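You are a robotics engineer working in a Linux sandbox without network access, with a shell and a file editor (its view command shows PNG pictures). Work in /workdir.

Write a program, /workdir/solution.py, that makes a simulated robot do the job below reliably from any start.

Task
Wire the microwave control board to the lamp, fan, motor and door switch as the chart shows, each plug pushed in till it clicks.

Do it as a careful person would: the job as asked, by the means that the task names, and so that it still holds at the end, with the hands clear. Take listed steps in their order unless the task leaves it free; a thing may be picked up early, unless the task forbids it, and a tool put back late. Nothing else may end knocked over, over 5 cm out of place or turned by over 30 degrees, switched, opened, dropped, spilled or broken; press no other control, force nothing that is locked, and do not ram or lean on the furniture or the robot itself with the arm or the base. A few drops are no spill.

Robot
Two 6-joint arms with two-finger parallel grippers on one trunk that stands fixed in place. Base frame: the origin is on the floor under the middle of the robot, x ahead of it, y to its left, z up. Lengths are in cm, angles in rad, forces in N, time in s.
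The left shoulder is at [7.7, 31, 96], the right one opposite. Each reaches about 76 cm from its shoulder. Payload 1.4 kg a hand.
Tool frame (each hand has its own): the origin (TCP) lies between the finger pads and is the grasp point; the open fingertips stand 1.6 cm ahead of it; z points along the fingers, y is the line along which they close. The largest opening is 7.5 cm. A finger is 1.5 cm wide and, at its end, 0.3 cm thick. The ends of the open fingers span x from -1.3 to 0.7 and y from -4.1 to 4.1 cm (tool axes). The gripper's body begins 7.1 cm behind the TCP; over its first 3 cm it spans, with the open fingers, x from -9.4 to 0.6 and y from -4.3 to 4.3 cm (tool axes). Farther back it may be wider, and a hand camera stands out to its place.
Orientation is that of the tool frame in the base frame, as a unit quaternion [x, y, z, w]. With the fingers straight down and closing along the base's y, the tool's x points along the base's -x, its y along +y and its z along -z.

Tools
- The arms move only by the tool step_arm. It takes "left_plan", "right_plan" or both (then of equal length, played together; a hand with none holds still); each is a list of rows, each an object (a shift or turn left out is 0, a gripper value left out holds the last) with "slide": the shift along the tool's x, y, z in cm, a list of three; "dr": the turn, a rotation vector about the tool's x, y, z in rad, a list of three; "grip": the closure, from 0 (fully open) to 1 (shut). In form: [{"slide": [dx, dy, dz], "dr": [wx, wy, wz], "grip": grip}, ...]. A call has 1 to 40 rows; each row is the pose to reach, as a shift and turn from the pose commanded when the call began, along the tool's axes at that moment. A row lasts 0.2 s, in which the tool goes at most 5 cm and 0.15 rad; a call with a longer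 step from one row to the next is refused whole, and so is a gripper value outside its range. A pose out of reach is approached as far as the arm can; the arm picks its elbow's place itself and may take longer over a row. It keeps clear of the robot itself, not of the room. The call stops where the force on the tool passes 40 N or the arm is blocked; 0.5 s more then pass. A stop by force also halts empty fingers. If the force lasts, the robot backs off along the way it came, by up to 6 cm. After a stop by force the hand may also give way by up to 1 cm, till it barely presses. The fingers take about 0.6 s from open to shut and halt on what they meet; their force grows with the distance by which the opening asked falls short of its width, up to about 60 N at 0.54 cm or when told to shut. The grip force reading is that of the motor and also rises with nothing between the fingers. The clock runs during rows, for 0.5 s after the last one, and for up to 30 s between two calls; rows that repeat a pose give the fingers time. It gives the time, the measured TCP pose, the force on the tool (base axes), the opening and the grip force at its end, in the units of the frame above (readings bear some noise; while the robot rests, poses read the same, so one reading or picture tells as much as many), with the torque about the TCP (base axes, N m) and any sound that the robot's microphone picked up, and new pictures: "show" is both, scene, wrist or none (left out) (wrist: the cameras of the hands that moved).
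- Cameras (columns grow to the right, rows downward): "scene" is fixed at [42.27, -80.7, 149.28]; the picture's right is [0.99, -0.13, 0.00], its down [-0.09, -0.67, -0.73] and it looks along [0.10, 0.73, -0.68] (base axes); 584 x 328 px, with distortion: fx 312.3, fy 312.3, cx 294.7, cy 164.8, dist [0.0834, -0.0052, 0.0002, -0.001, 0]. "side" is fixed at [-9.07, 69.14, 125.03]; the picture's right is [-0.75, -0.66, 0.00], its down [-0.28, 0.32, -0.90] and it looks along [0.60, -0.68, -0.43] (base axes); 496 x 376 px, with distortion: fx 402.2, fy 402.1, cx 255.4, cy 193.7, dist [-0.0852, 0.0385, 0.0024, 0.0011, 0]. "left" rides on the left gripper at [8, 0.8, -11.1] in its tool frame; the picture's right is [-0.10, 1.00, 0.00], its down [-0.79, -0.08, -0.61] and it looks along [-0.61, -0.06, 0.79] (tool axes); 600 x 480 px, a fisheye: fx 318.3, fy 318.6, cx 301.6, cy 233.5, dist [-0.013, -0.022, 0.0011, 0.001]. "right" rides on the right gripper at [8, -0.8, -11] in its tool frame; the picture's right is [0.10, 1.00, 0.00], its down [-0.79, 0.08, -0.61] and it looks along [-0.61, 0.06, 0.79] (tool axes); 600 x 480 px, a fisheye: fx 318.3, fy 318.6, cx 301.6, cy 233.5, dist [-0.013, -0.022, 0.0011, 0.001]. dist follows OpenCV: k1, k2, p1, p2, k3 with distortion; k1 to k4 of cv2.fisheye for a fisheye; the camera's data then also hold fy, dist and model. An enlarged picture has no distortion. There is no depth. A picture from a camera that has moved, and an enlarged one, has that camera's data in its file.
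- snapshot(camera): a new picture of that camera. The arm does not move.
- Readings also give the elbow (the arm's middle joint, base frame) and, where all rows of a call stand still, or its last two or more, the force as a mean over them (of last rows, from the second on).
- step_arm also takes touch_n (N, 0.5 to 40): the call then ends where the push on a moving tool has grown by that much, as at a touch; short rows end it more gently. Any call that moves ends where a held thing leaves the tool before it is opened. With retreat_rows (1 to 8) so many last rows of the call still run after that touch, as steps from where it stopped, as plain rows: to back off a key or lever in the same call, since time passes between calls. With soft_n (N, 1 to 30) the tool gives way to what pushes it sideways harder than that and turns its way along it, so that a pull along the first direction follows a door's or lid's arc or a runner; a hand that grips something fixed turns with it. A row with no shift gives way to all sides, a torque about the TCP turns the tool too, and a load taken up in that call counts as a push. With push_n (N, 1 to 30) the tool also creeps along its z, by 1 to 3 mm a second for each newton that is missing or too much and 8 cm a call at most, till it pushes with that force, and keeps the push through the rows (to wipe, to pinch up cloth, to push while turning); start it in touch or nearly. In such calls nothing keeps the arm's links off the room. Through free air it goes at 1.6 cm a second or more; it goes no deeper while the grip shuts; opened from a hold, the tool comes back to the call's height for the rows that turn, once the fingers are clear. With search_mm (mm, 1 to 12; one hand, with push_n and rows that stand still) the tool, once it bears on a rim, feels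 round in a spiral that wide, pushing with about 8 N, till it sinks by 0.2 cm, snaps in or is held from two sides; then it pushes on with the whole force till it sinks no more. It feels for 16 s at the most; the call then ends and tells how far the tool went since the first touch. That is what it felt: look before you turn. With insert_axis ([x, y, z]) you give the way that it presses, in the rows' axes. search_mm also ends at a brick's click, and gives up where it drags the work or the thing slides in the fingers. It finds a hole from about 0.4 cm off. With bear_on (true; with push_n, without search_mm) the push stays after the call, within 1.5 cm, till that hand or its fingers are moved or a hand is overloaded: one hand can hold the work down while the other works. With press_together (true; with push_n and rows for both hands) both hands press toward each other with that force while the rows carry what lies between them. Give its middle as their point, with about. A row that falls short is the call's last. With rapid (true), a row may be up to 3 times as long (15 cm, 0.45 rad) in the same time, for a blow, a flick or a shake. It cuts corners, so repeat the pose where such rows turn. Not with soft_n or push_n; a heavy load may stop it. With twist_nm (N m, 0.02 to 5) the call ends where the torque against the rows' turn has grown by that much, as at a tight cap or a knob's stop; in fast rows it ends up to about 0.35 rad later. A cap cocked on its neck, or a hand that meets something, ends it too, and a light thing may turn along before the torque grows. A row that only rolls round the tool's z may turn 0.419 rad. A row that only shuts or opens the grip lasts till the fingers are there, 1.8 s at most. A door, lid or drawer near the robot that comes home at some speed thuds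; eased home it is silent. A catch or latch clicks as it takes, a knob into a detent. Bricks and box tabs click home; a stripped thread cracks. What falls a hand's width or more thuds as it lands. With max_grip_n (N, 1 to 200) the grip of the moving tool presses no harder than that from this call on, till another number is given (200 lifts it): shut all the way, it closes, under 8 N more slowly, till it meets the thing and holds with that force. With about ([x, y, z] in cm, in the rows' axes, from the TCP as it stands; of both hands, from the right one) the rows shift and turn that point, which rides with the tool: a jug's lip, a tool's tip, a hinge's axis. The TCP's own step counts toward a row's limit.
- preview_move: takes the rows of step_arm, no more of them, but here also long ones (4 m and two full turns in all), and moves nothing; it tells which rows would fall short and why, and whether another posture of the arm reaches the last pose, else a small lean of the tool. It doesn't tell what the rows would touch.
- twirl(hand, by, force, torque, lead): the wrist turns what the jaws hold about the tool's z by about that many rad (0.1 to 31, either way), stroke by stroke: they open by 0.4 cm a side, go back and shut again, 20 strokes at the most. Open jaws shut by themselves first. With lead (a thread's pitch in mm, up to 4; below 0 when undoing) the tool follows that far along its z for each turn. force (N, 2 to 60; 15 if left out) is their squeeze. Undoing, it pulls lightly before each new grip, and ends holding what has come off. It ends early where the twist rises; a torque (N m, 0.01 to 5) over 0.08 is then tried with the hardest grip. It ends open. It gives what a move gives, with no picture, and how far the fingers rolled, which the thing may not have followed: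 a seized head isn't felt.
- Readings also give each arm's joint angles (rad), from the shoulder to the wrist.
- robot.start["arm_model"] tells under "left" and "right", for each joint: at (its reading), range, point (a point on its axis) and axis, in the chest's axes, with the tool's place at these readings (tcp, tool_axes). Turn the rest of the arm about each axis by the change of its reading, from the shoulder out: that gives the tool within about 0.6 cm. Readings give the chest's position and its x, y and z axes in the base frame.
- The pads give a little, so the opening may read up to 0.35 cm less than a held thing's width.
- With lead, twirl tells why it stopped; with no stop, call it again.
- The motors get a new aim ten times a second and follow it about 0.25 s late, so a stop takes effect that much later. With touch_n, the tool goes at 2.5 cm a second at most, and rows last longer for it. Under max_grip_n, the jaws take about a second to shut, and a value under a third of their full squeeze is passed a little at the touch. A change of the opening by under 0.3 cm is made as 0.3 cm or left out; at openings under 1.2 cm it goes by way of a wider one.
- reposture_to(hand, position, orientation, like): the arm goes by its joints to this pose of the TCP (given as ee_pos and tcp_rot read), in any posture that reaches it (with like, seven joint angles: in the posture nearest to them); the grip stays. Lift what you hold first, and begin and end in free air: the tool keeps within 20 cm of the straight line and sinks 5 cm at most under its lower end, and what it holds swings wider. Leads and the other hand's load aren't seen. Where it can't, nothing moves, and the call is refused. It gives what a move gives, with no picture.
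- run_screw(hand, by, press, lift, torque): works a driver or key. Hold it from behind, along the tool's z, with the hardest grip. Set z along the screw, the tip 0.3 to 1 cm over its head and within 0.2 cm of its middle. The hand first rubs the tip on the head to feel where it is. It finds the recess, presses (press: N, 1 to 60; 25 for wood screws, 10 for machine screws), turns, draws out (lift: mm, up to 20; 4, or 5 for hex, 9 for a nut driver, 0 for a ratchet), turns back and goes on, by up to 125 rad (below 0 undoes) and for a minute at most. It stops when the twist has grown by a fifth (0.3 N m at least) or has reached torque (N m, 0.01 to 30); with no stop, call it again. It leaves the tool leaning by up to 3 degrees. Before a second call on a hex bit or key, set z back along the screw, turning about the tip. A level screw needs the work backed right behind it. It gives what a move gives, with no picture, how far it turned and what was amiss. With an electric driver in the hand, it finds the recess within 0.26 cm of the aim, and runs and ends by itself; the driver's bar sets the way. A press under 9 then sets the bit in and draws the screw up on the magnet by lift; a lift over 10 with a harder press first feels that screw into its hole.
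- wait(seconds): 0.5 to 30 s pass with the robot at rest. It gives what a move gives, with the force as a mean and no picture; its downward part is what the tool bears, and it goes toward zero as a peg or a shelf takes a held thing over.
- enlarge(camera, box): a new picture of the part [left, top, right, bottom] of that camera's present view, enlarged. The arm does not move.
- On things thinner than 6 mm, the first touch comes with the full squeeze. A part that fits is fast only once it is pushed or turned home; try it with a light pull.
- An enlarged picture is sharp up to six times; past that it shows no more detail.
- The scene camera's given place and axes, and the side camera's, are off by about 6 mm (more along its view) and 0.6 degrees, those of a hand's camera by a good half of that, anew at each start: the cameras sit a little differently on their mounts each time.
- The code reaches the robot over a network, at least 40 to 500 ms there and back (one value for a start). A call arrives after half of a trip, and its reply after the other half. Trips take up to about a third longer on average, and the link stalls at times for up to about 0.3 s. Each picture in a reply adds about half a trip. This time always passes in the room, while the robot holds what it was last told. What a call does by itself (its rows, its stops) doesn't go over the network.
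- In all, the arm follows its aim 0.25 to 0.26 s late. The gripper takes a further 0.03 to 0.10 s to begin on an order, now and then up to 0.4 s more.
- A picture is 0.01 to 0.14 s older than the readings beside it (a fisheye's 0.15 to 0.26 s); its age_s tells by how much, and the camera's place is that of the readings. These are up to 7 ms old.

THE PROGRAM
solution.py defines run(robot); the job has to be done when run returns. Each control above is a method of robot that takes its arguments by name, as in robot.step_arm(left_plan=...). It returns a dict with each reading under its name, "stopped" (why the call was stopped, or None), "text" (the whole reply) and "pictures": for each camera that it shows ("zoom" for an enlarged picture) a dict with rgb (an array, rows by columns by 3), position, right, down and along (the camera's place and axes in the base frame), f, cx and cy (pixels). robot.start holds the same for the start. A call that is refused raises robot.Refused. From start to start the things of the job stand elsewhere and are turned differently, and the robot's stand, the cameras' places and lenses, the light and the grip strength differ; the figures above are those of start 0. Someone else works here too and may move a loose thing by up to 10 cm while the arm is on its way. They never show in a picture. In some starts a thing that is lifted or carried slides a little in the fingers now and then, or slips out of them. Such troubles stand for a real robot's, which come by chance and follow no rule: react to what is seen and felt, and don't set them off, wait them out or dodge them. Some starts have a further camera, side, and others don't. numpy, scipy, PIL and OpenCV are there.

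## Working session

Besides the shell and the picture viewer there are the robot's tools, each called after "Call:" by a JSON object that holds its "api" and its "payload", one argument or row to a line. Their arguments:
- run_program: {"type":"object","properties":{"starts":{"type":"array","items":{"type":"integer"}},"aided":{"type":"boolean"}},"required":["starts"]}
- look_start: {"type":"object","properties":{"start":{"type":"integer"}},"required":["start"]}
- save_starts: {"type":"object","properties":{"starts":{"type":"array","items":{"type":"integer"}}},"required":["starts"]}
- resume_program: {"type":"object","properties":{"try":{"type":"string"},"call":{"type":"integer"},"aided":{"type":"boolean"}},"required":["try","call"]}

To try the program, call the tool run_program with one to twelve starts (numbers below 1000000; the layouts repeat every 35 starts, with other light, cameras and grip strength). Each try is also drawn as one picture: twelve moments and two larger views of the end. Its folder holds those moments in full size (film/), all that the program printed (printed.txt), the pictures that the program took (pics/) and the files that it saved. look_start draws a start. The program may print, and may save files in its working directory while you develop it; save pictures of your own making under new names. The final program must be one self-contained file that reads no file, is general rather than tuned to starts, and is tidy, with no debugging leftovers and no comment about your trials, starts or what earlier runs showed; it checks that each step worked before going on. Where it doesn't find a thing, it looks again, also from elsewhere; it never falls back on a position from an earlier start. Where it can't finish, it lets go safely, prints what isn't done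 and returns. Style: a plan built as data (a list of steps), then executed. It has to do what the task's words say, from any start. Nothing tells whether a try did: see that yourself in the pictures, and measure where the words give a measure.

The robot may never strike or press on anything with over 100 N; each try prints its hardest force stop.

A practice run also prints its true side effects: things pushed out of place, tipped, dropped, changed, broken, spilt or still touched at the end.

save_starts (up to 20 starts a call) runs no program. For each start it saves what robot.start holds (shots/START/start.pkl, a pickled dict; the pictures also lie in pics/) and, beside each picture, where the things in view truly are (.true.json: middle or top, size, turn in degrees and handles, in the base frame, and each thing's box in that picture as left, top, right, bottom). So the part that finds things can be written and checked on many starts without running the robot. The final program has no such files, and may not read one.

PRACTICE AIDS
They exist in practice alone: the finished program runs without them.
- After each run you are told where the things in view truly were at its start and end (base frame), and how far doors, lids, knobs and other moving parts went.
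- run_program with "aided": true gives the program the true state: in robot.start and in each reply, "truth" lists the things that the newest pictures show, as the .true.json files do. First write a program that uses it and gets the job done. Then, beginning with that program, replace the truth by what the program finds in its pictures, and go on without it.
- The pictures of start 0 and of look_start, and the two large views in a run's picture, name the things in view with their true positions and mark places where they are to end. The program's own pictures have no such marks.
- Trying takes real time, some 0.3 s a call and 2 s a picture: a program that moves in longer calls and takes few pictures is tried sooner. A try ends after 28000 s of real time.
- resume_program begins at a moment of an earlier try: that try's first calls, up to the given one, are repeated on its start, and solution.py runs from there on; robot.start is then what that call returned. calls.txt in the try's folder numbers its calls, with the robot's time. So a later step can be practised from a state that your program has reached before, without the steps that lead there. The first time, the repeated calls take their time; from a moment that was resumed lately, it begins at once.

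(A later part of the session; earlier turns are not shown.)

View /workdir/m.png

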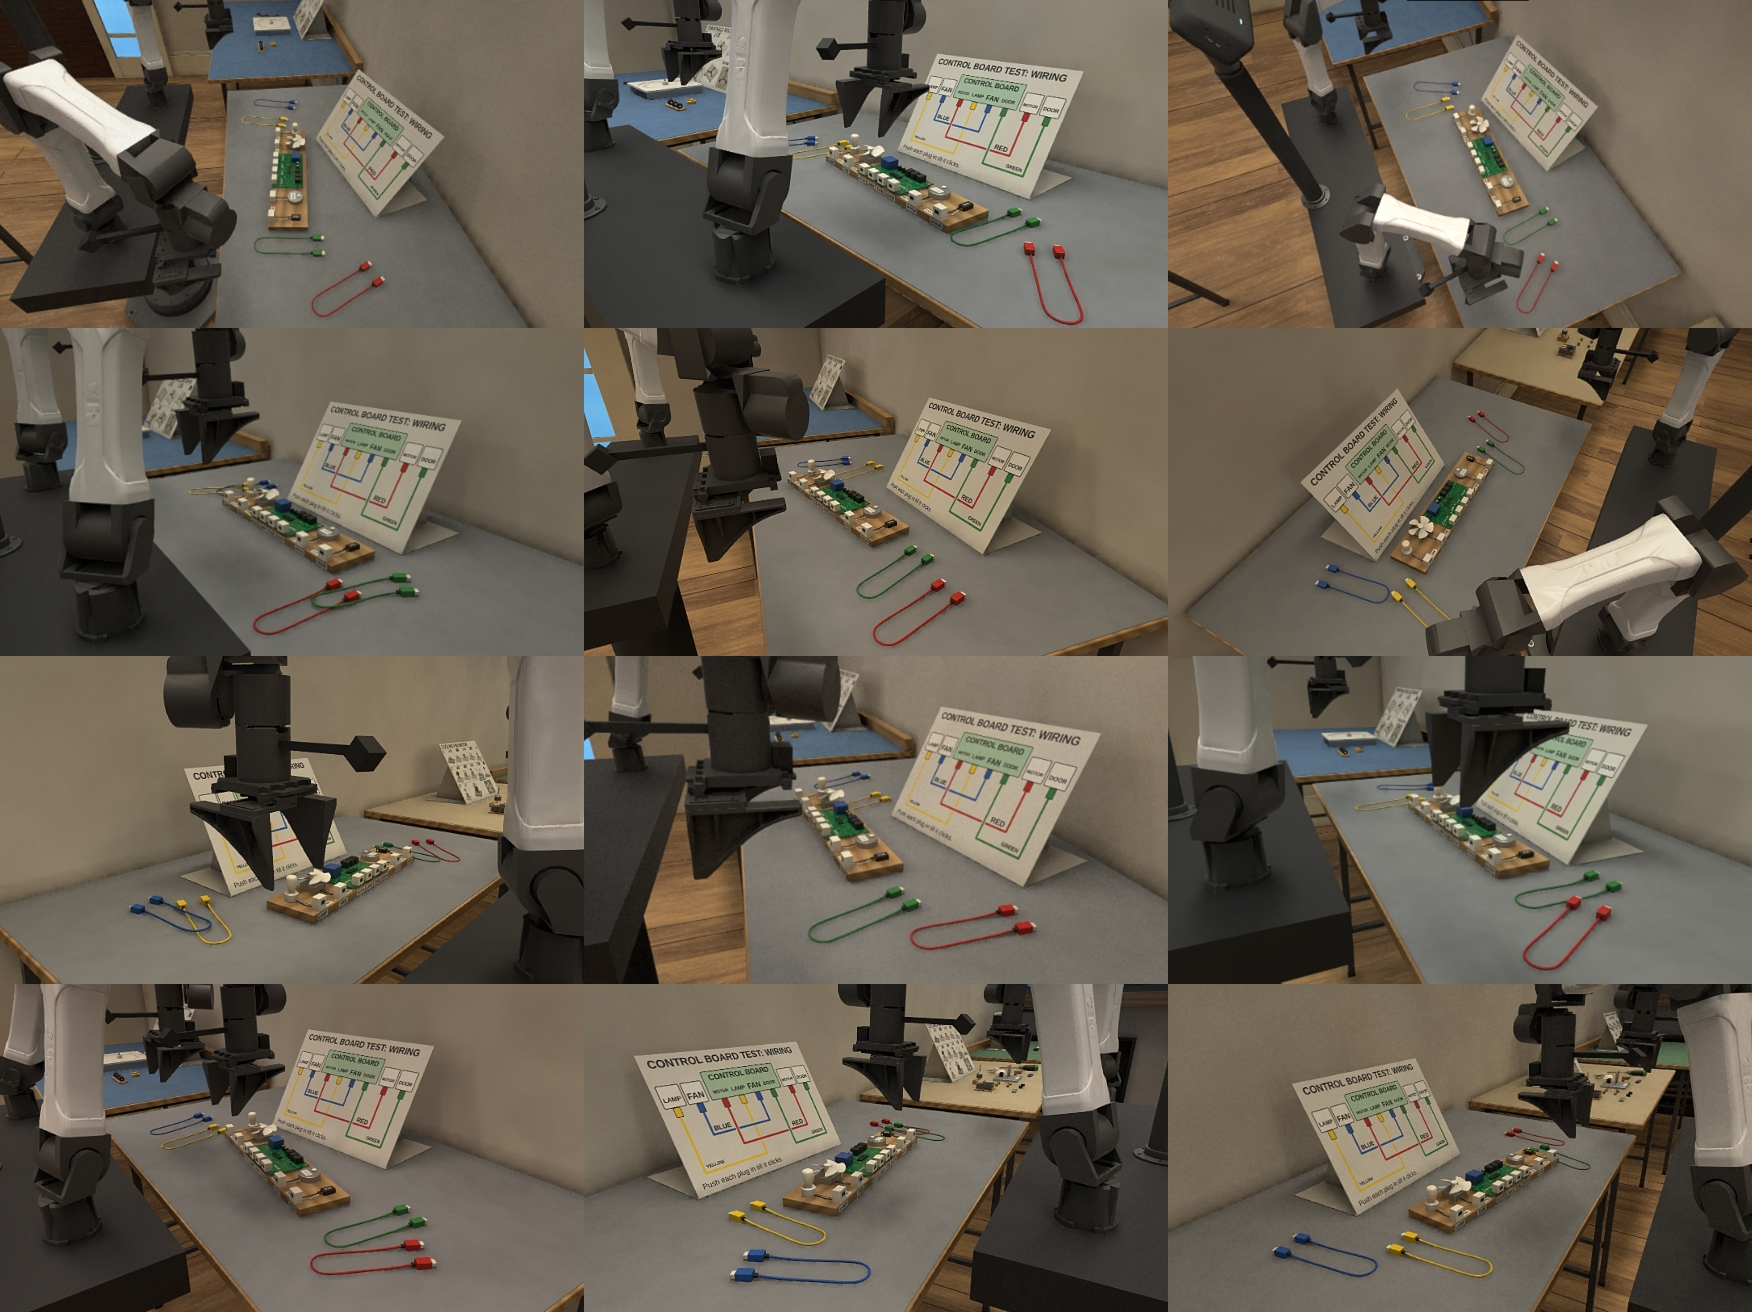

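```bash
cd /workdir; python3 -c "
import cv2, numpy as np
ims=[cv2.resize(cv2.imread(f'shots/{i}/pics/000_scene.png'),(584,328)) for i in range(12,24)]
cv2.imwrite('m.png',np.vstack([np.hstack(ims[i*3:i*3+3]) for i in range(4)]))
ims=[cv2.resize(cv2.imread(f'shots/{i%35}/pics/000_scene.png'),(584,328)) for i in range(24,36)]
cv2.imwrite('m2.png',np.vstack([np.hstack(ims[i*3:i*3+3]) for i in range(4)]))
import json,glob,pickle
for i in range(35):
    T={}
    for f in glob.glob(f'shots/{i}/pics/*.true.json'):
        for t in json.load(open(f))['things']:
            T[(t['name'],tuple(t['centre']))]=t
    s=pickle.load(open(f'shots/{i}/start.pkl','rb'))
    print(i, [ (k,v['rgb'].shape[:2],round(v['f'])) for k,v in s['pictures'].items()], s['left_ee_pos'], s['right_ee_pos'], s['chest position'])
    print('   ',' | '.join(f\"{k[0].split()[0][0]} {k[1]} {t.get('yaw')}\" for k,t in sorted(T.items()) if 'lead' not in k[0]))
"
```

```text
0 [('scene', (328, 584), 312), ('right', (480, 600), 318), ('left', (480, 600), 318), ('side', (376, 496), 402)] [27.23, 45.02, 101.98] [25.43, -47.52, 96.07] [0.01, -0.02, 96.01]
    b (57.8, 38.4, 74.6) -108.0 | b (59.3, 43.0, 74.6) -108.0 | g (56.0, -35.3, 74.6) -99.0 | g (56.8, -30.5, 74.6) -99.0 | r (67.5, -40.5, 74.6) -67.0 | r (69.4, -44.9, 74.6) -67.0 | y (52.2, 25.2, 74.6) -108.0 | y (53.7, 29.7, 74.6) -108.0
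1 [('scene', (328, 584), 433), ('right', (480, 600), 318), ('left', (480, 600), 318), ('side', (376, 496), 449)] [28.41, 43.12, 96.01] [33.25, -21.04, 96.35] [-0.02, 0.01, 95.99]
    b (59.3, 29.4, 74.6) -128.0 | b (62.3, 33.2, 74.6) -128.0 | g (61.3, -40.2, 74.6) -105.0 | g (62.5, -35.5, 74.6) -105.0 | r (51.8, -44.0, 74.6) -55.0 | r (54.6, -47.9, 74.6) -55.0 | t (55.3, -8.6, 77.6) -99.0 | y (65.2, 18.3, 74.6) -104.0 | y (66.4, 23.0, 74.6) -104.0
2 [('scene', (328, 584), 396), ('right', (480, 600), 318), ('left', (480, 600), 318), ('side', (376, 496), 393)] [27.06, 45.09, 101.03] [25.44, -47.41, 98.76] [-0.0, -0.0, 95.99]
    b (57.2, 33.7, 74.6) -119.0 | b (59.5, 37.9, 74.6) -119.0 | g (64.6, -28.8, 74.6) -83.0 | g (65.2, -33.6, 74.6) -83.0 | r (55.2, -43.1, 74.6) -56.0 | r (57.9, -47.1, 74.6) -56.0 | y (52.1, 26.8, 74.6) -91.0 | y (52.2, 31.6, 74.6) -91.0
3 [('scene', (328, 584), 433), ('right', (480, 600), 318), ('left', (480, 600), 318), ('side', (376, 496), 469)] [25.59, 47.54, 102.55] [26.45, -7.23, 98.66] [-0.01, -0.02, 95.99]
    b (65.0, 32.1, 74.6) -93.0 | b (65.2, 36.9, 74.6) -93.0 | g (52.9, -32.8, 74.6) -122.0 | g (55.5, -28.7, 74.6) -122.0 | r (43.9, -23.6, 74.6) -89.0 | r (44.0, -28.4, 74.6) -89.0 | t (51.6, 3.7, 77.6) -89.0 | y (57.5, 33.1, 74.6) -117.0 | y (59.7, 37.3, 74.6) -117.0
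4 [('scene', (328, 584), 368), ('right', (480, 600), 318), ('left', (480, 600), 318), ('side', (376, 496), 469)] [26.88, 45.13, 96.08] [25.31, -47.37, 96.14] [0.01, 0.01, 96.02]
    b (64.0, 27.9, 74.6) -101.0 | b (64.9, 32.7, 74.6) -101.0 | g (62.4, -31.4, 74.6) -65.0 | g (64.5, -35.7, 74.6) -65.0 | r (62.5, -44.1, 74.6) -70.0 | r (64.2, -48.7, 74.6) -70.0 | y (71.9, 24.4, 74.6) -71.0 | y (73.5, 19.8, 74.6) -71.0
5 [('scene', (328, 584), 350), ('right', (480, 600), 318), ('left', (480, 600), 318), ('side', (376, 496), 469)] [23.89, 49.13, 96.35] [28.03, -43.23, 96.06] [0.0, 0.01, 95.99]
    b (75.1, 47.1, 74.6) -80.0 | b (75.9, 42.3, 74.6) -80.0 | g (59.6, -24.3, 74.6) -108.0 | g (61.1, -19.7, 74.6) -108.0 | r (70.1, -37.9, 74.6) -113.0 | r (72.0, -33.5, 74.6) -113.0 | y (54.6, 36.0, 74.6) -104.0 | y (55.8, 40.7, 74.6) -104.0
6 [('scene', (328, 584), 433), ('right', (480, 600), 318), ('left', (480, 600), 318), ('side', (376, 496), 469)] [27.16, 45.13, 96.24] [25.27, -47.26, 96.15] [0.01, -0.01, 96.02]
    b (75.4, 38.8, 74.6) -75.0 | b (76.6, 34.2, 74.6) -76.0 | g (62.7, -34.6, 74.6) -91.0 | g (62.9, -29.8, 74.6) -91.0 | r (54.9, -46.5, 74.6) -126.0 | r (57.7, -42.6, 74.6) -126.0 | y (68.8, 27.4, 74.6) -110.0 | y (70.5, 31.9, 74.6) -110.0
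7 [('scene', (328, 584), 433), ('right', (480, 600), 318), ('left', (480, 600), 318), ('side', (376, 496), 451)] [33.72, 20.4, 96.36] [26.95, -45.48, 96.09] [0.01, 0.01, 96.0]
    b (67.7, 46.9, 74.6) -68.0 | b (69.5, 42.5, 74.6) -68.0 | g (55.1, -27.0, 74.6) -73.0 | g (56.5, -31.6, 74.6) -73.0 | r (70.9, -42.7, 74.6) -91.0 | r (71.0, -37.9, 74.6) -91.0 | t (51.6, 3.4, 77.7) -85.0 | y (67.4, 24.5, 74.6) -72.0 | y (68.9, 19.9, 74.6) -72.0
8 [('scene', (328, 584), 433), ('right', (480, 600), 318), ('left', (480, 600), 318), ('side', (376, 496), 469)] [25.69, 47.04, 98.37] [26.82, -45.32, 99.24] [-0.01, -0.0, 95.98]
    b (57.4, 40.0, 74.6) -116.0 | b (59.5, 44.4, 74.6) -116.0 | g (62.1, -29.1, 74.6) -80.0 | g (63.0, -33.9, 74.6) -80.0 | r (52.9, -35.7, 74.6) -63.0 | r (55.1, -40.0, 74.6) -63.0 | y (48.8, 33.7, 74.6) -83.0 | y (49.4, 28.9, 74.6) -83.0
9 [('scene', (328, 584), 433), ('right', (480, 600), 318), ('left', (480, 600), 318), ('side', (376, 496), 469)] [31.8, 10.2, 96.37] [33.95, -19.88, 96.35] [0.0, 0.01, 96.0]
    b (51.1, 37.3, 74.6) -79.0 | b (52.1, 32.6, 74.6) -79.0 | g (59.1, -45.0, 74.6) -100.0 | g (60.0, -40.3, 74.6) -100.0 | r (50.8, -53.5, 74.6) -118.0 | r (53.0, -49.2, 74.6) -118.0 | t (51.8, -8.0, 77.6) -99.0 | y (50.5, 24.6, 74.6) -81.0 | y (51.2, 19.8, 74.6) -81.0
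10 [('scene', (328, 584), 433), ('right', (480, 600), 318), ('left', (480, 600), 318), ('side', (376, 496), 469)] [34.84, 18.44, 96.35] [26.84, -45.45, 96.14] [-0.01, -0.0, 95.99]
    b (47.9, 46.4, 74.6) -68.0 | b (49.7, 41.9, 74.6) -68.0 | g (59.8, -33.8, 74.6) -102.0 | g (60.8, -29.1, 74.6) -102.0 | r (65.2, -36.1, 74.6) -113.0 | r (67.1, -31.7, 74.6) -113.0 | t (52.6, 2.3, 77.6) -87.0 | y (60.8, 28.8, 74.6) -97.0 | y (61.3, 33.5, 74.6) -97.0
11 [('scene', (328, 584), 433), ('right', (480, 600), 318), ('left', (480, 600), 318), ('side', (376, 496), 469)] [31.17, 11.45, 96.43] [27.06, -45.66, 98.88] [0.01, 0.01, 96.0]
    b (73.8, 45.3, 74.6) -84.0 | b (74.3, 40.5, 74.6) -84.0 | g (51.2, -30.8, 74.6) -113.0 | g (53.0, -26.3, 74.6) -112.0 | r (64.6, -41.6, 74.6) -96.0 | r (65.0, -36.8, 74.6) -96.0 | t (52.8, 1.0, 77.6) -99.0 | y (56.6, 35.1, 74.6) -87.0 | y (56.9, 30.3, 74.6) -87.0
12 [('scene', (328, 584), 416), ('right', (480, 600), 318), ('left', (480, 600), 318), ('side', (376, 496), 469)] [29.0, 16.76, 99.47] [28.03, -43.25, 96.09] [0.0, -0.0, 95.98]
    b (46.3, 46.7, 74.6) -84.0 | b (46.8, 41.9, 74.6) -84.0 | g (53.5, -26.1, 74.6) -106.0 | g (54.8, -21.5, 74.6) -106.0 | r (49.1, -30.5, 74.6) -70.0 | r (50.8, -35.0, 74.6) -70.0 | t (53.4, 5.5, 77.6) -86.0 | y (51.8, 39.7, 74.6) -59.0 | y (54.3, 35.6, 74.6) -59.0
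13 [('scene', (328, 584), 427), ('right', (480, 600), 318), ('left', (480, 600), 318), ('side', (376, 496), 469)] [23.8, 48.77, 99.77] [27.99, -43.27, 99.39] [-0.01, 0.0, 96.01]
    b (62.6, 52.1, 74.6) -77.0 | b (63.7, 47.4, 74.6) -77.0 | g (59.8, -23.7, 74.7) -100.0 | g (62.0, -19.3, 74.6) -106.0 | r (66.1, -32.1, 74.6) -129.0 | r (69.1, -28.4, 74.6) -129.0 | y (74.5, 32.7, 74.6) -107.0 | y (75.9, 37.3, 74.6) -107.0
14 [('scene', (328, 584), 428), ('right', (480, 600), 318), ('left', (480, 600), 318), ('side', (376, 496), 402)] [29.36, 15.56, 102.98] [31.56, -10.55, 96.36] [0.01, -0.01, 96.0]
    b (42.5, 37.6, 74.6) -128.0 | b (45.4, 41.4, 74.6) -128.0 | g (57.5, -24.5, 74.6) -85.0 | g (57.8, -29.3, 74.6) -85.0 | r (51.5, -28.6, 74.6) -87.0 | r (51.8, -33.4, 74.6) -86.0 | t (54.8, 2.1, 77.7) -83.0 | y (68.6, 26.7, 74.6) -70.0 | y (70.2, 22.2, 74.6) -70.0
15 [('scene', (328, 584), 396), ('right', (480, 600), 318), ('left', (480, 600), 318), ('side', (376, 496), 436)] [30.03, 14.36, 98.34] [28.5, -43.39, 96.24] [0.0, 0.0, 96.0]
    b (59.8, 41.6, 74.6) -75.0 | b (61.0, 37.0, 74.6) -75.0 | g (49.8, -20.0, 74.6) -64.0 | g (51.5, -24.5, 74.6) -64.0 | r (56.0, -29.7, 74.6) -85.0 | r (56.2, -34.6, 74.6) -89.0 | t (55.9, 6.9, 77.6) -95.0 | y (50.1, 39.9, 74.7) -86.0 | y (50.5, 35.1, 74.6) -86.0
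16 [('scene', (328, 584), 433), ('right', (480, 600), 318), ('left', (480, 600), 318), ('side', (376, 496), 429)] [28.56, 42.6, 96.26] [23.49, -49.75, 99.78] [0.01, 0.0, 96.01]
    b (62.1, 31.0, 74.6) -97.0 | b (62.7, 35.7, 74.6) -97.0 | g (56.9, -39.1, 74.6) -73.0 | g (58.3, -43.6, 74.6) -73.0 | r (50.5, -50.1, 74.6) -120.0 | r (52.9, -46.0, 74.6) -120.0 | y (61.2, 18.6, 74.6) -111.0 | y (63.0, 23.1, 74.6) -111.0
17 [('scene', (328, 584), 433), ('right', (480, 600), 318), ('left', (480, 600), 318), ('side', (376, 496), 428)] [23.7, 48.93, 96.13] [28.14, -43.52, 96.11] [0.0, 0.01, 96.01]
    b (61.7, 49.2, 74.6) -112.0 | b (63.5, 53.6, 74.6) -112.0 | g (72.5, -25.7, 74.6) -96.0 | g (73.0, -20.9, 74.6) -96.0 | r (70.2, -30.9, 74.6) -85.0 | r (70.6, -35.7, 74.6) -85.0 | y (51.5, 40.5, 74.6) -53.0 | y (54.4, 36.7, 74.6) -53.0
18 [('scene', (328, 584), 352), ('right', (480, 600), 318), ('left', (480, 600), 318), ('side', (376, 496), 469)] [25.65, 47.4, 100.33] [27.28, -45.56, 101.66] [0.01, -0.02, 96.01]
    b (63.9, 41.8, 74.6) -92.0 | b (64.1, 46.6, 74.6) -92.0 | g (48.9, -31.6, 74.6) -101.0 | g (49.8, -26.8, 74.6) -101.0 | r (68.5, -33.9, 74.6) -114.0 | r (70.4, -29.5, 74.6) -114.0 | y (53.5, 30.5, 74.6) -112.0 | y (55.3, 34.9, 74.6) -112.0
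19 [('scene', (328, 584), 409), ('right', (480, 600), 318), ('left', (480, 600), 318), ('side', (376, 496), 469)] [25.71, 46.96, 98.48] [31.56, -10.06, 96.42] [0.0, 0.01, 96.0]
    b (71.7, 35.5, 74.6) -84.0 | b (72.2, 30.7, 74.6) -84.0 | g (59.9, -26.2, 74.6) -81.0 | g (60.7, -30.9, 74.6) -81.0 | r (50.6, -37.3, 74.6) -111.0 | r (52.3, -32.8, 74.6) -110.0 | t (54.3, 0.8, 77.6) -102.0 | y (49.5, 28.0, 74.6) -116.0 | y (51.6, 32.4, 74.6) -115.0
20 [('scene', (328, 584), 433), ('right', (480, 600), 318), ('left', (480, 600), 318), ('side', (376, 496), 454)] [23.87, 49.07, 96.13] [28.05, -43.14, 96.15] [0.01, 0.0, 96.0]
    b (66.6, 41.6, 74.6) -102.0 | b (67.6, 46.3, 74.6) -102.0 | g (55.0, -28.0, 74.6) -93.0 | g (55.3, -23.2, 74.6) -93.0 | r (52.2, -33.8, 74.6) -68.0 | r (54.0, -38.3, 74.6) -68.0 | y (51.6, 34.9, 74.6) -112.0 | y (53.4, 39.4, 74.6) -112.0
21 [('scene', (328, 584), 433), ('right', (480, 600), 318), ('left', (480, 600), 318), ('side', (376, 496), 425)] [24.01, 48.7, 96.06] [28.17, -43.6, 98.4] [0.0, 0.01, 96.02]
    b (64.0, 46.6, 74.6) -103.0 | b (65.1, 51.3, 74.6) -103.0 | g (57.3, -25.8, 74.6) -109.0 | g (58.8, -21.3, 74.6) -109.0 | r (62.0, -33.5, 74.6) -118.0 | r (64.3, -29.2, 74.6) -118.0 | y (68.7, 35.5, 74.6) -118.0 | y (71.0, 39.8, 74.6) -118.0
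22 [('scene', (328, 584), 351), ('right', (480, 600), 318), ('left', (480, 600), 318), ('side', (376, 496), 365)] [27.14, 44.8, 96.13] [24.93, -47.43, 96.25] [-0.0, 0.01, 96.0]
    b (53.5, 33.4, 74.6) -107.0 | b (54.8, 38.0, 74.6) -107.0 | g (65.2, -36.4, 74.7) -115.0 | g (67.2, -32.1, 74.6) -115.0 | r (74.3, -37.6, 74.6) -90.0 | r (74.3, -32.8, 74.6) -90.0 | y (62.9, 29.9, 74.6) -68.0 | y (64.7, 25.4, 74.6) -68.0
23 [('scene', (328, 584), 433), ('right', (480, 600), 318), ('left', (480, 600), 318), ('side', (376, 496), 469)] [27.15, 44.86, 100.71] [25.18, -47.47, 100.73] [0.0, -0.01, 96.0]
    b (65.5, 35.9, 74.6) -69.0 | b (67.1, 31.4, 74.6) -69.0 | g (59.7, -30.3, 74.6) -64.0 | g (61.8, -34.6, 74.6) -64.0 | r (66.8, -47.6, 74.6) -95.0 | r (67.3, -42.8, 74.6) -95.0 | y (64.3, 15.6, 74.6) -95.0 | y (64.7, 20.4, 74.6) -95.0
24 [('scene', (328, 584), 324), ('right', (480, 600), 318), ('left', (480, 600), 318), ('side', (376, 496), 469)] [34.03, 20.19, 96.35] [26.89, -45.28, 98.33] [-0.0, 0.01, 96.0]
    b (55.1, 48.7, 74.6) -57.0 | b (57.4, 44.5, 74.6) -58.0 | g (53.3, -26.7, 74.6) -73.0 | g (54.7, -31.3, 74.6) -73.0 | r (46.8, -38.0, 74.6) -109.0 | r (48.3, -33.4, 74.6) -109.0 | t (50.3, 2.4, 77.6) -90.0 | w (70.1, 4.7, 87.3) -89.0 | y (50.1, 30.7, 74.6) -97.0 | y (50.5, 34.5, 74.7) -103.0
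25 [('scene', (328, 584), 433), ('right', (480, 600), 318), ('left', (480, 600), 318), ('side', (376, 496), 469)] [30.38, 13.2, 96.51] [26.95, -45.13, 99.51] [-0.0, 0.02, 96.01]
    b (66.8, 31.8, 74.6) -63.0 | b (69.0, 27.5, 74.6) -63.0 | g (53.6, -26.2, 74.6) -81.0 | g (54.3, -31.0, 74.6) -82.0 | r (69.2, -27.2, 74.6) -89.0 | r (69.3, -32.0, 74.6) -89.0 | t (53.7, 3.0, 77.7) -82.0 | y (49.6, 34.9, 74.6) -70.0 | y (51.2, 30.4, 74.6) -71.0
26 [('scene', (328, 584), 428), ('right', (480, 600), 318), ('left', (480, 600), 318), ('side', (376, 496), 469)] [23.86, 48.69, 96.18] [27.83, -43.34, 95.99] [0.0, 0.01, 96.0]
    b (61.1, 52.9, 74.6) -74.0 | b (62.5, 48.3, 74.6) -74.0 | g (61.1, -22.8, 74.6) -51.0 | g (64.1, -26.5, 74.6) -51.0 | r (55.3, -32.8, 74.6) -101.0 | r (56.2, -28.1, 74.6) -101.0 | y (63.7, 38.1, 74.6) -79.0 | y (64.7, 33.4, 74.6) -79.0
27 [('scene', (328, 584), 323), ('right', (480, 600), 318), ('left', (480, 600), 318), ('side', (376, 496), 469)] [28.48, 43.27, 96.06] [23.83, -49.51, 96.1] [-0.01, 0.0, 96.0]
    b (63.3, 37.0, 74.6) -63.0 | b (65.5, 32.8, 74.6) -63.0 | g (56.4, -35.8, 74.6) -70.0 | g (58.0, -40.3, 74.6) -70.0 | r (61.1, -49.2, 74.6) -118.0 | r (63.4, -45.0, 74.6) -118.0 | y (56.6, 25.5, 74.6) -68.0 | y (58.4, 21.1, 74.6) -68.0
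28 [('scene', (328, 584), 433), ('right', (480, 600), 318), ('left', (480, 600), 318), ('side', (376, 496), 469)] [32.45, 22.61, 101.16] [29.28, -40.77, 96.04] [-0.02, -0.0, 96.0]
    b (62.6, 52.6, 74.6) -51.0 | b (65.7, 48.9, 74.6) -51.0 | g (44.4, -21.9, 74.6) -125.0 | g (47.2, -18.0, 74.6) -125.0 | r (44.0, -31.3, 74.6) -124.0 | r (46.7, -27.3, 74.6) -124.0 | t (56.4, 13.1, 77.6) -83.0 | y (44.2, 39.5, 74.6) -101.0 | y (45.2, 44.3, 74.6) -101.0
29 [('scene', (328, 584), 311), ('right', (480, 600), 318), ('left', (480, 600), 318), ('side', (376, 496), 433)] [26.89, 44.94, 101.43] [30.8, -12.38, 96.35] [-0.0, -0.01, 96.0]
    b (62.8, 32.8, 74.6) -95.0 | b (63.2, 37.5, 74.6) -95.0 | g (51.6, -30.3, 74.6) -79.0 | g (52.6, -35.0, 74.6) -79.0 | r (61.2, -48.4, 74.6) -107.0 | r (62.6, -43.9, 74.6) -107.0 | t (56.2, -2.4, 77.6) -91.0 | y (56.7, 29.3, 74.6) -84.0 | y (57.2, 24.5, 74.6) -84.0
30 [('scene', (328, 584), 284), ('right', (480, 600), 318), ('left', (480, 600), 318), ('side', (376, 496), 469)] [25.59, 47.22, 95.89] [27.04, -45.53, 96.2] [0.0, -0.0, 96.01]
    b (53.2, 43.0, 74.6) -91.0 | b (53.3, 47.8, 74.6) -91.0 | g (53.9, -29.8, 74.7) -100.0 | g (54.8, -25.1, 74.6) -100.0 | r (65.5, -29.7, 74.6) -110.0 | r (67.2, -25.2, 74.6) -110.0 | y (61.2, 34.0, 74.6) -77.0 | y (62.2, 29.3, 74.6) -77.0
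31 [('scene', (328, 584), 321), ('right', (480, 600), 318), ('left', (480, 600), 318), ('side', (376, 496), 377)] [25.6, 47.23, 96.08] [26.9, -45.34, 96.14] [0.01, 0.01, 95.99]
    b (62.2, 39.7, 74.6) -98.0 | b (62.8, 44.5, 74.6) -98.0 | g (47.4, -24.9, 74.6) -57.0 | g (50.1, -28.9, 74.6) -57.0 | r (55.0, -39.7, 74.6) -79.0 | r (55.9, -44.4, 74.6) -79.0 | y (69.1, 19.9, 74.6) -90.0 | y (69.1, 24.7, 74.6) -90.0
32 [('scene', (328, 584), 433), ('right', (480, 600), 318), ('left', (480, 600), 318), ('side', (376, 496), 436)] [26.48, 5.5, 99.69] [34.15, -19.65, 96.39] [0.0, 0.01, 95.98]
    b (58.4, 26.5, 74.6) -70.0 | b (60.0, 21.9, 74.6) -70.0 | g (57.9, -41.3, 74.6) -119.0 | g (60.3, -37.1, 74.6) -119.0 | r (52.3, -43.9, 74.6) -71.0 | r (53.9, -48.4, 74.6) -71.0 | t (53.2, -7.6, 77.7) -100.0 | y (45.0, 25.8, 74.7) -54.0 | y (47.8, 21.9, 74.6) -54.0
33 [('scene', (328, 584), 433), ('right', (480, 600), 318), ('left', (480, 600), 318), ('side', (376, 496), 469)] [30.09, 14.68, 99.2] [28.06, -43.07, 96.0] [-0.0, -0.02, 96.02]
    b (65.1, 44.4, 74.6) -65.0 | b (67.1, 40.0, 74.6) -65.0 | g (52.0, -27.8, 74.6) -91.0 | g (52.1, -23.0, 74.6) -91.0 | r (68.3, -22.9, 74.6) -107.0 | r (69.7, -18.3, 74.6) -107.0 | t (54.0, 6.8, 77.7) -80.0 | y (49.1, 40.0, 74.6) -65.0 | y (51.1, 35.6, 74.6) -65.0
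34 [('scene', (328, 584), 433), ('right', (480, 600), 318), ('left', (480, 600), 318), ('side', (376, 496), 386)] [30.09, 14.46, 100.19] [30.08, -14.46, 96.32] [0.01, 0.0, 96.0]
    b (45.2, 43.7, 74.6) -97.0 | b (45.8, 48.4, 74.6) -97.0 | g (62.6, -24.1, 74.6) -66.0 | g (64.5, -28.5, 74.6) -66.0 | r (53.6, -33.9, 74.6) -78.0 | r (54.6, -38.5, 74.6) -78.0 | t (53.4, 2.9, 77.7) -82.0 | y (68.7, 29.6, 74.6) -83.0 | y (69.3, 24.9, 74.6) -83.0
```

View /workdir/m.png

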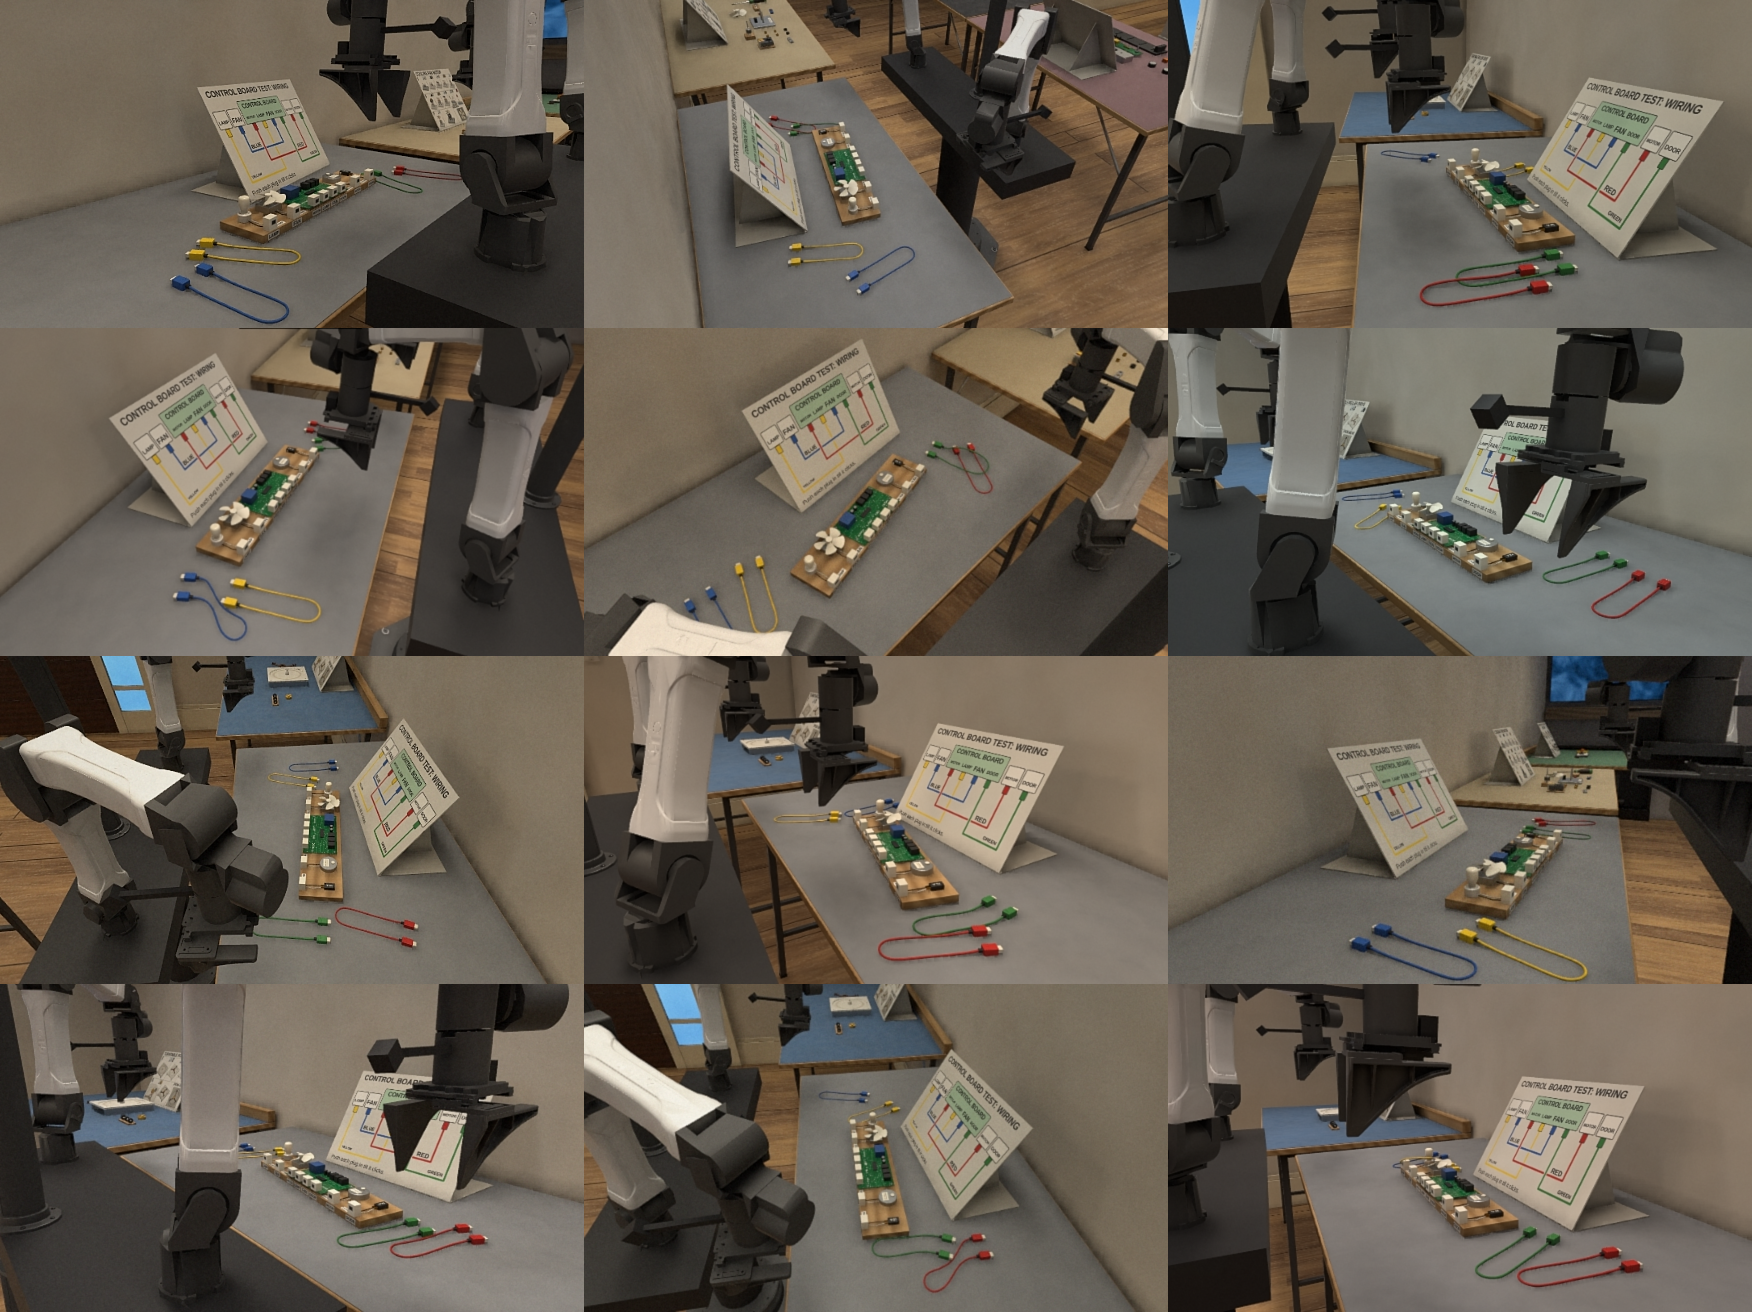

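View /workdir/m2.png

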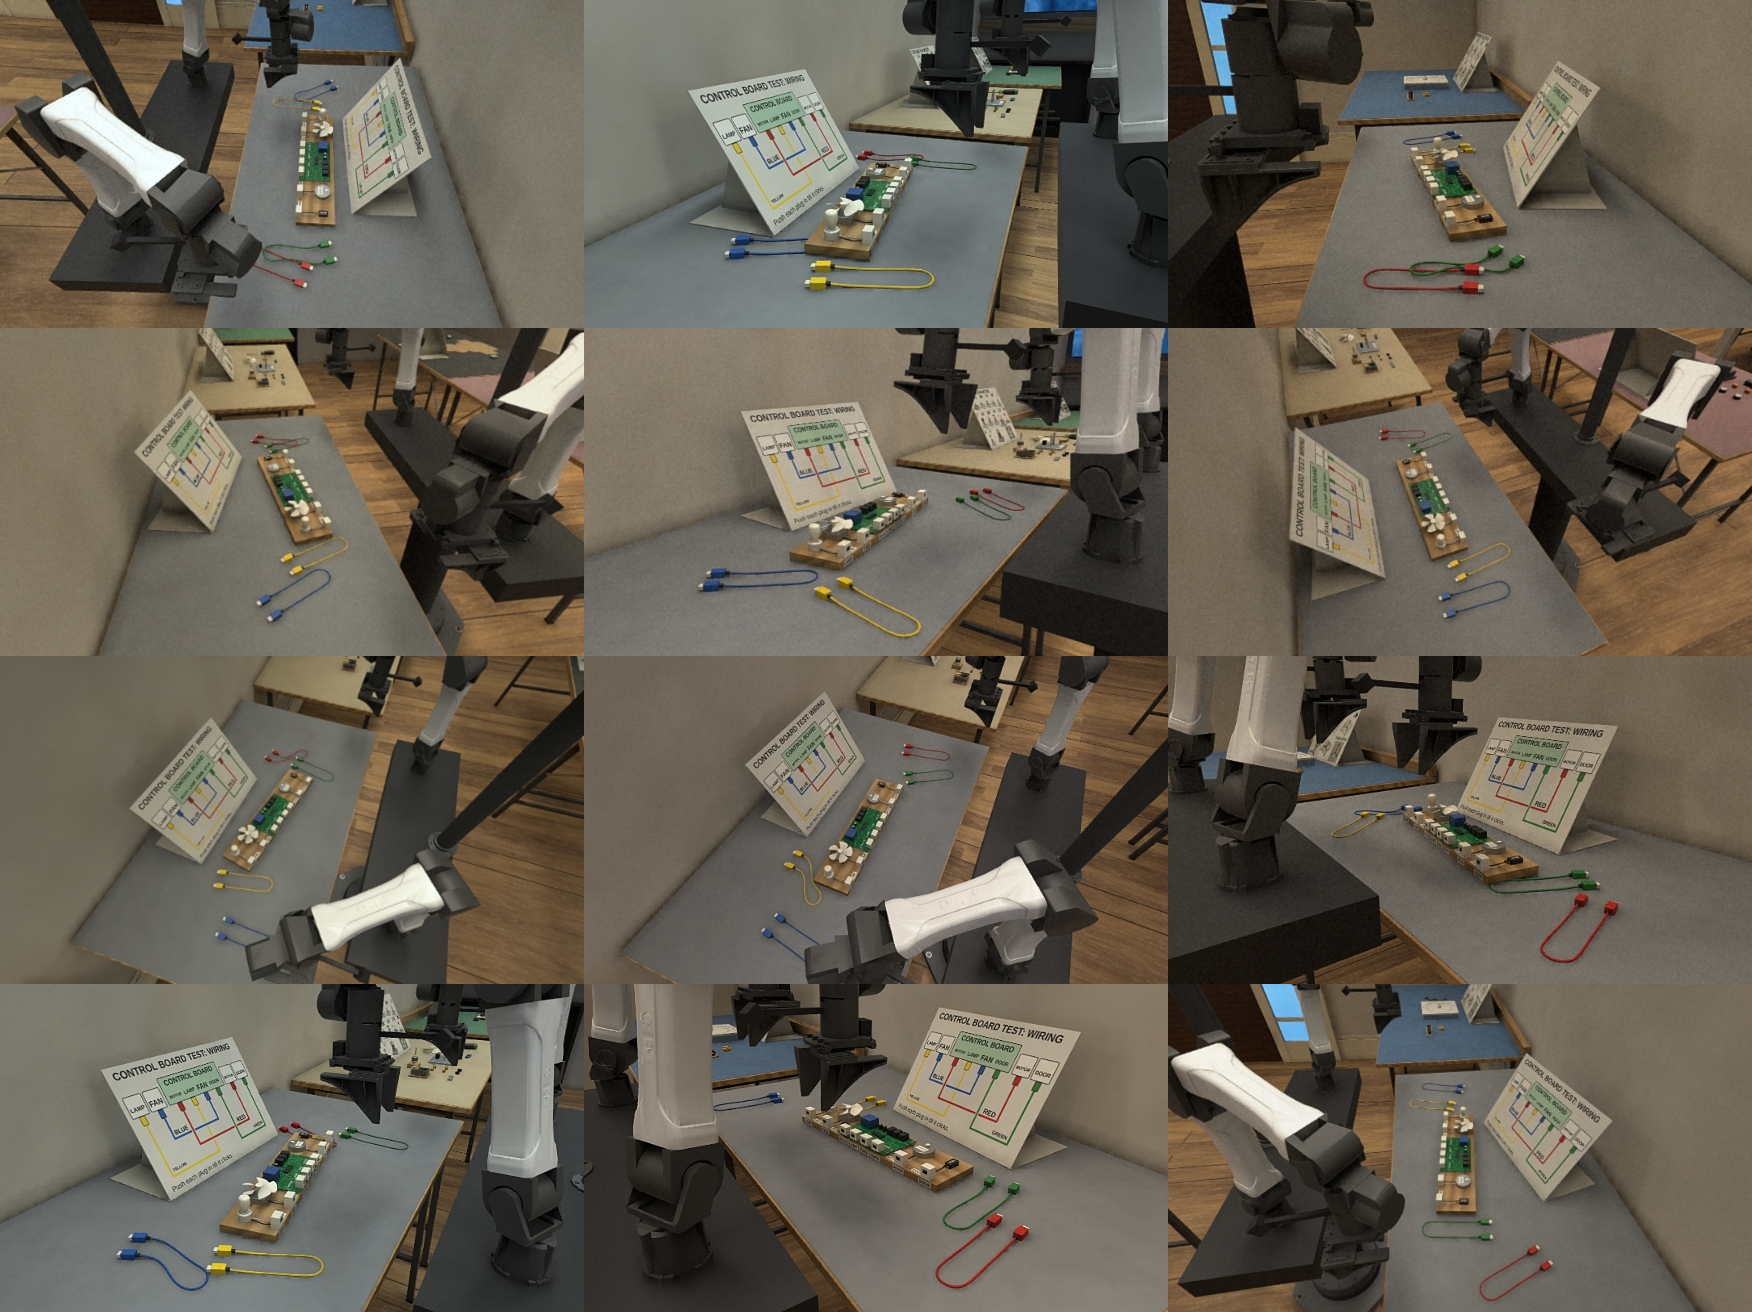

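```bash
cd /workdir; python3 -c "
import json,glob
for f in glob.glob('shots/24/pics/*.true.json'):
    for t in json.load(open(f))['things']:
        if 'harness' not in t['name']: print(f,t)
"
cat > solution.py <<'EOF'
import numpy as np, pickle
from scipy.spatial.transform import Rotation as Ro

def frame(yaw, pitch=0.0):
    # fingers down, tool x = -heading ; pitch>0 tilts the fingers toward the heading
    R0=np.array([[-1,0,0],[0,1,0],[0,0,-1.]])
    return Ro.from_euler('z',yaw).as_matrix()@Ro.from_euler('y',-pitch).as_matrix()@R0

class Arm:
    def __init__(s,robot,h):
        s.r=robot; s.h=h
        s.p=np.array(robot.start[h+'_ee_pos']); s.R=Ro.from_quat(robot.start[h+'_tcp_rot']).as_matrix()
    def go(s,p,R,grip=None,speed=3.0,show=None,hold=2,**kw):
        d=s.R.T@(np.array(p)-s.p); w=Ro.from_matrix(s.R.T@R).as_rotvec()
        n=int(max(1,np.ceil(np.linalg.norm(d)/speed),np.ceil(np.linalg.norm(w)/0.12)))
        rows=[dict(slide=list(map(float,d*min(1,(i+1)/n))),dr=list(map(float,w*min(1,(i+1)/n)))) for i in range(n+hold)]
        if grip is not None:
            for r in rows: r['grip']=grip
        if show: kw['show']=show
        o=s.r.step_arm(**{s.h+'_plan':rows},**kw)
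        s.p=np.array(p,float); s.R=R
        Rm=Ro.from_quat(o[s.h+'_tcp_rot']).as_matrix()
        print(s.h,'cmd',np.round(s.p,2),'err',np.round(np.array(o[s.h+'_ee_pos'])-s.p,2),'rot',np.round(np.degrees(Ro.from_matrix(Rm@R.T).as_rotvec()),2),o['stopped'],o[s.h+'_contact_force'],o['time_s'])
        return o

def run(robot):
    L=Arm(robot,'left'); Rr=Arm(robot,'right')
    log=[]
    o=L.go([45,10,90],frame(0,0),show='both'); log.append(o)
    print(o['text'])
    print(o.get('truth'))
    o=L.go([45,10,82],frame(0,0),show='wrist'); log.append(o)
    o=robot.enlarge(camera='left',box=[200,120,400,280]); log.append(o)
    print(o['text']); print({k:(v if k!='rgb' else v.shape) for k,v in o['pictures']['zoom'].items()})
    o=L.go([42,10,82],frame(0,0.6),show='wrist'); log.append(o)
    o=robot.enlarge(camera='left',box=[200,120,400,280]); log.append(o)
    o=L.go([42,10,90],frame(0,0.6),show='wrist'); log.append(o)
    o=L.go([54,30,88],frame(0,0.3),show='wrist'); log.append(o)
    o=L.go([54,30,80],frame(0,0.3),show='wrist'); log.append(o)
    o=robot.enlarge(camera='left',box=[200,120,400,280]); log.append(o)
    o=L.go([54,30,90],frame(0,0.3),grip=0.8,show='wrist'); log.append(o)
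    o=robot.enlarge(camera='left',box=[200,120,400,280]); log.append(o)
    pickle.dump(log,open('log.pkl','wb'))
EOF
```

```text
shots/24/pics/000_side.true.json {'name': 'test rig', 'centre': [50.3, 2.4, 77.6], 'size': [47.0, 11.5, 7.2], 'yaw': -90.0, 'tilt': 0, 'foot_top_z': [74.0, 81.2], 'box': [204, 189, 284, 235]}
shots/24/pics/000_side.true.json {'name': 'wiring chart', 'centre': [70.1, 4.7, 87.3], 'size': [42.0, 19.3, 26.5], 'yaw': -89.0, 'tilt': 0, 'foot_top_z': [74.0, 100.5], 'box': [149, 132, 243, 230]}
shots/24/pics/000_scene.true.json {'name': 'test rig', 'centre': [50.3, 2.4, 77.6], 'size': [47.0, 11.5, 7.2], 'yaw': -90.0, 'tilt': 0, 'foot_top_z': [74.0, 81.2], 'box': [295, 108, 335, 227]}
shots/24/pics/000_scene.true.json {'name': 'wiring chart', 'centre': [70.1, 4.7, 87.3], 'size': [42.0, 19.3, 26.5], 'yaw': -89.0, 'tilt': 0, 'foot_top_z': [74.0, 100.5], 'box': [343, 58, 433, 217]}
shots/24/pics/000_right.true.json {'name': 'test rig', 'centre': [50.3, 2.4, 77.6], 'size': [47.0, 11.5, 7.2], 'yaw': -90.0, 'tilt': 0, 'foot_top_z': [74.0, 81.2], 'box': [434, 239, 607, 329]}
shots/24/pics/000_right.true.json {'name': 'wiring chart', 'centre': [70.1, 4.7, 87.3], 'size': [42.0, 19.3, 26.5], 'yaw': -89.0, 'tilt': 0, 'foot_top_z': [74.0, 100.5], 'box': [419, 289, 602, 471]}
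shots/24/pics/000_left.true.json {'name': 'test rig', 'centre': [50.3, 2.4, 77.6], 'size': [47.0, 11.5, 7.2], 'yaw': -90.0, 'tilt': 0, 'foot_top_z': [74.0, 81.2], 'box': [50, 179, 359, 282]}
shots/24/pics/000_left.true.json {'name': 'wiring chart', 'centre': [70.1, 4.7, 87.3], 'size': [42.0, 19.3, 26.5], 'yaw': -89.0, 'tilt': 0, 'foot_top_z': [74.0, 100.5], 'box': [89, 263, 366, 472]}
```

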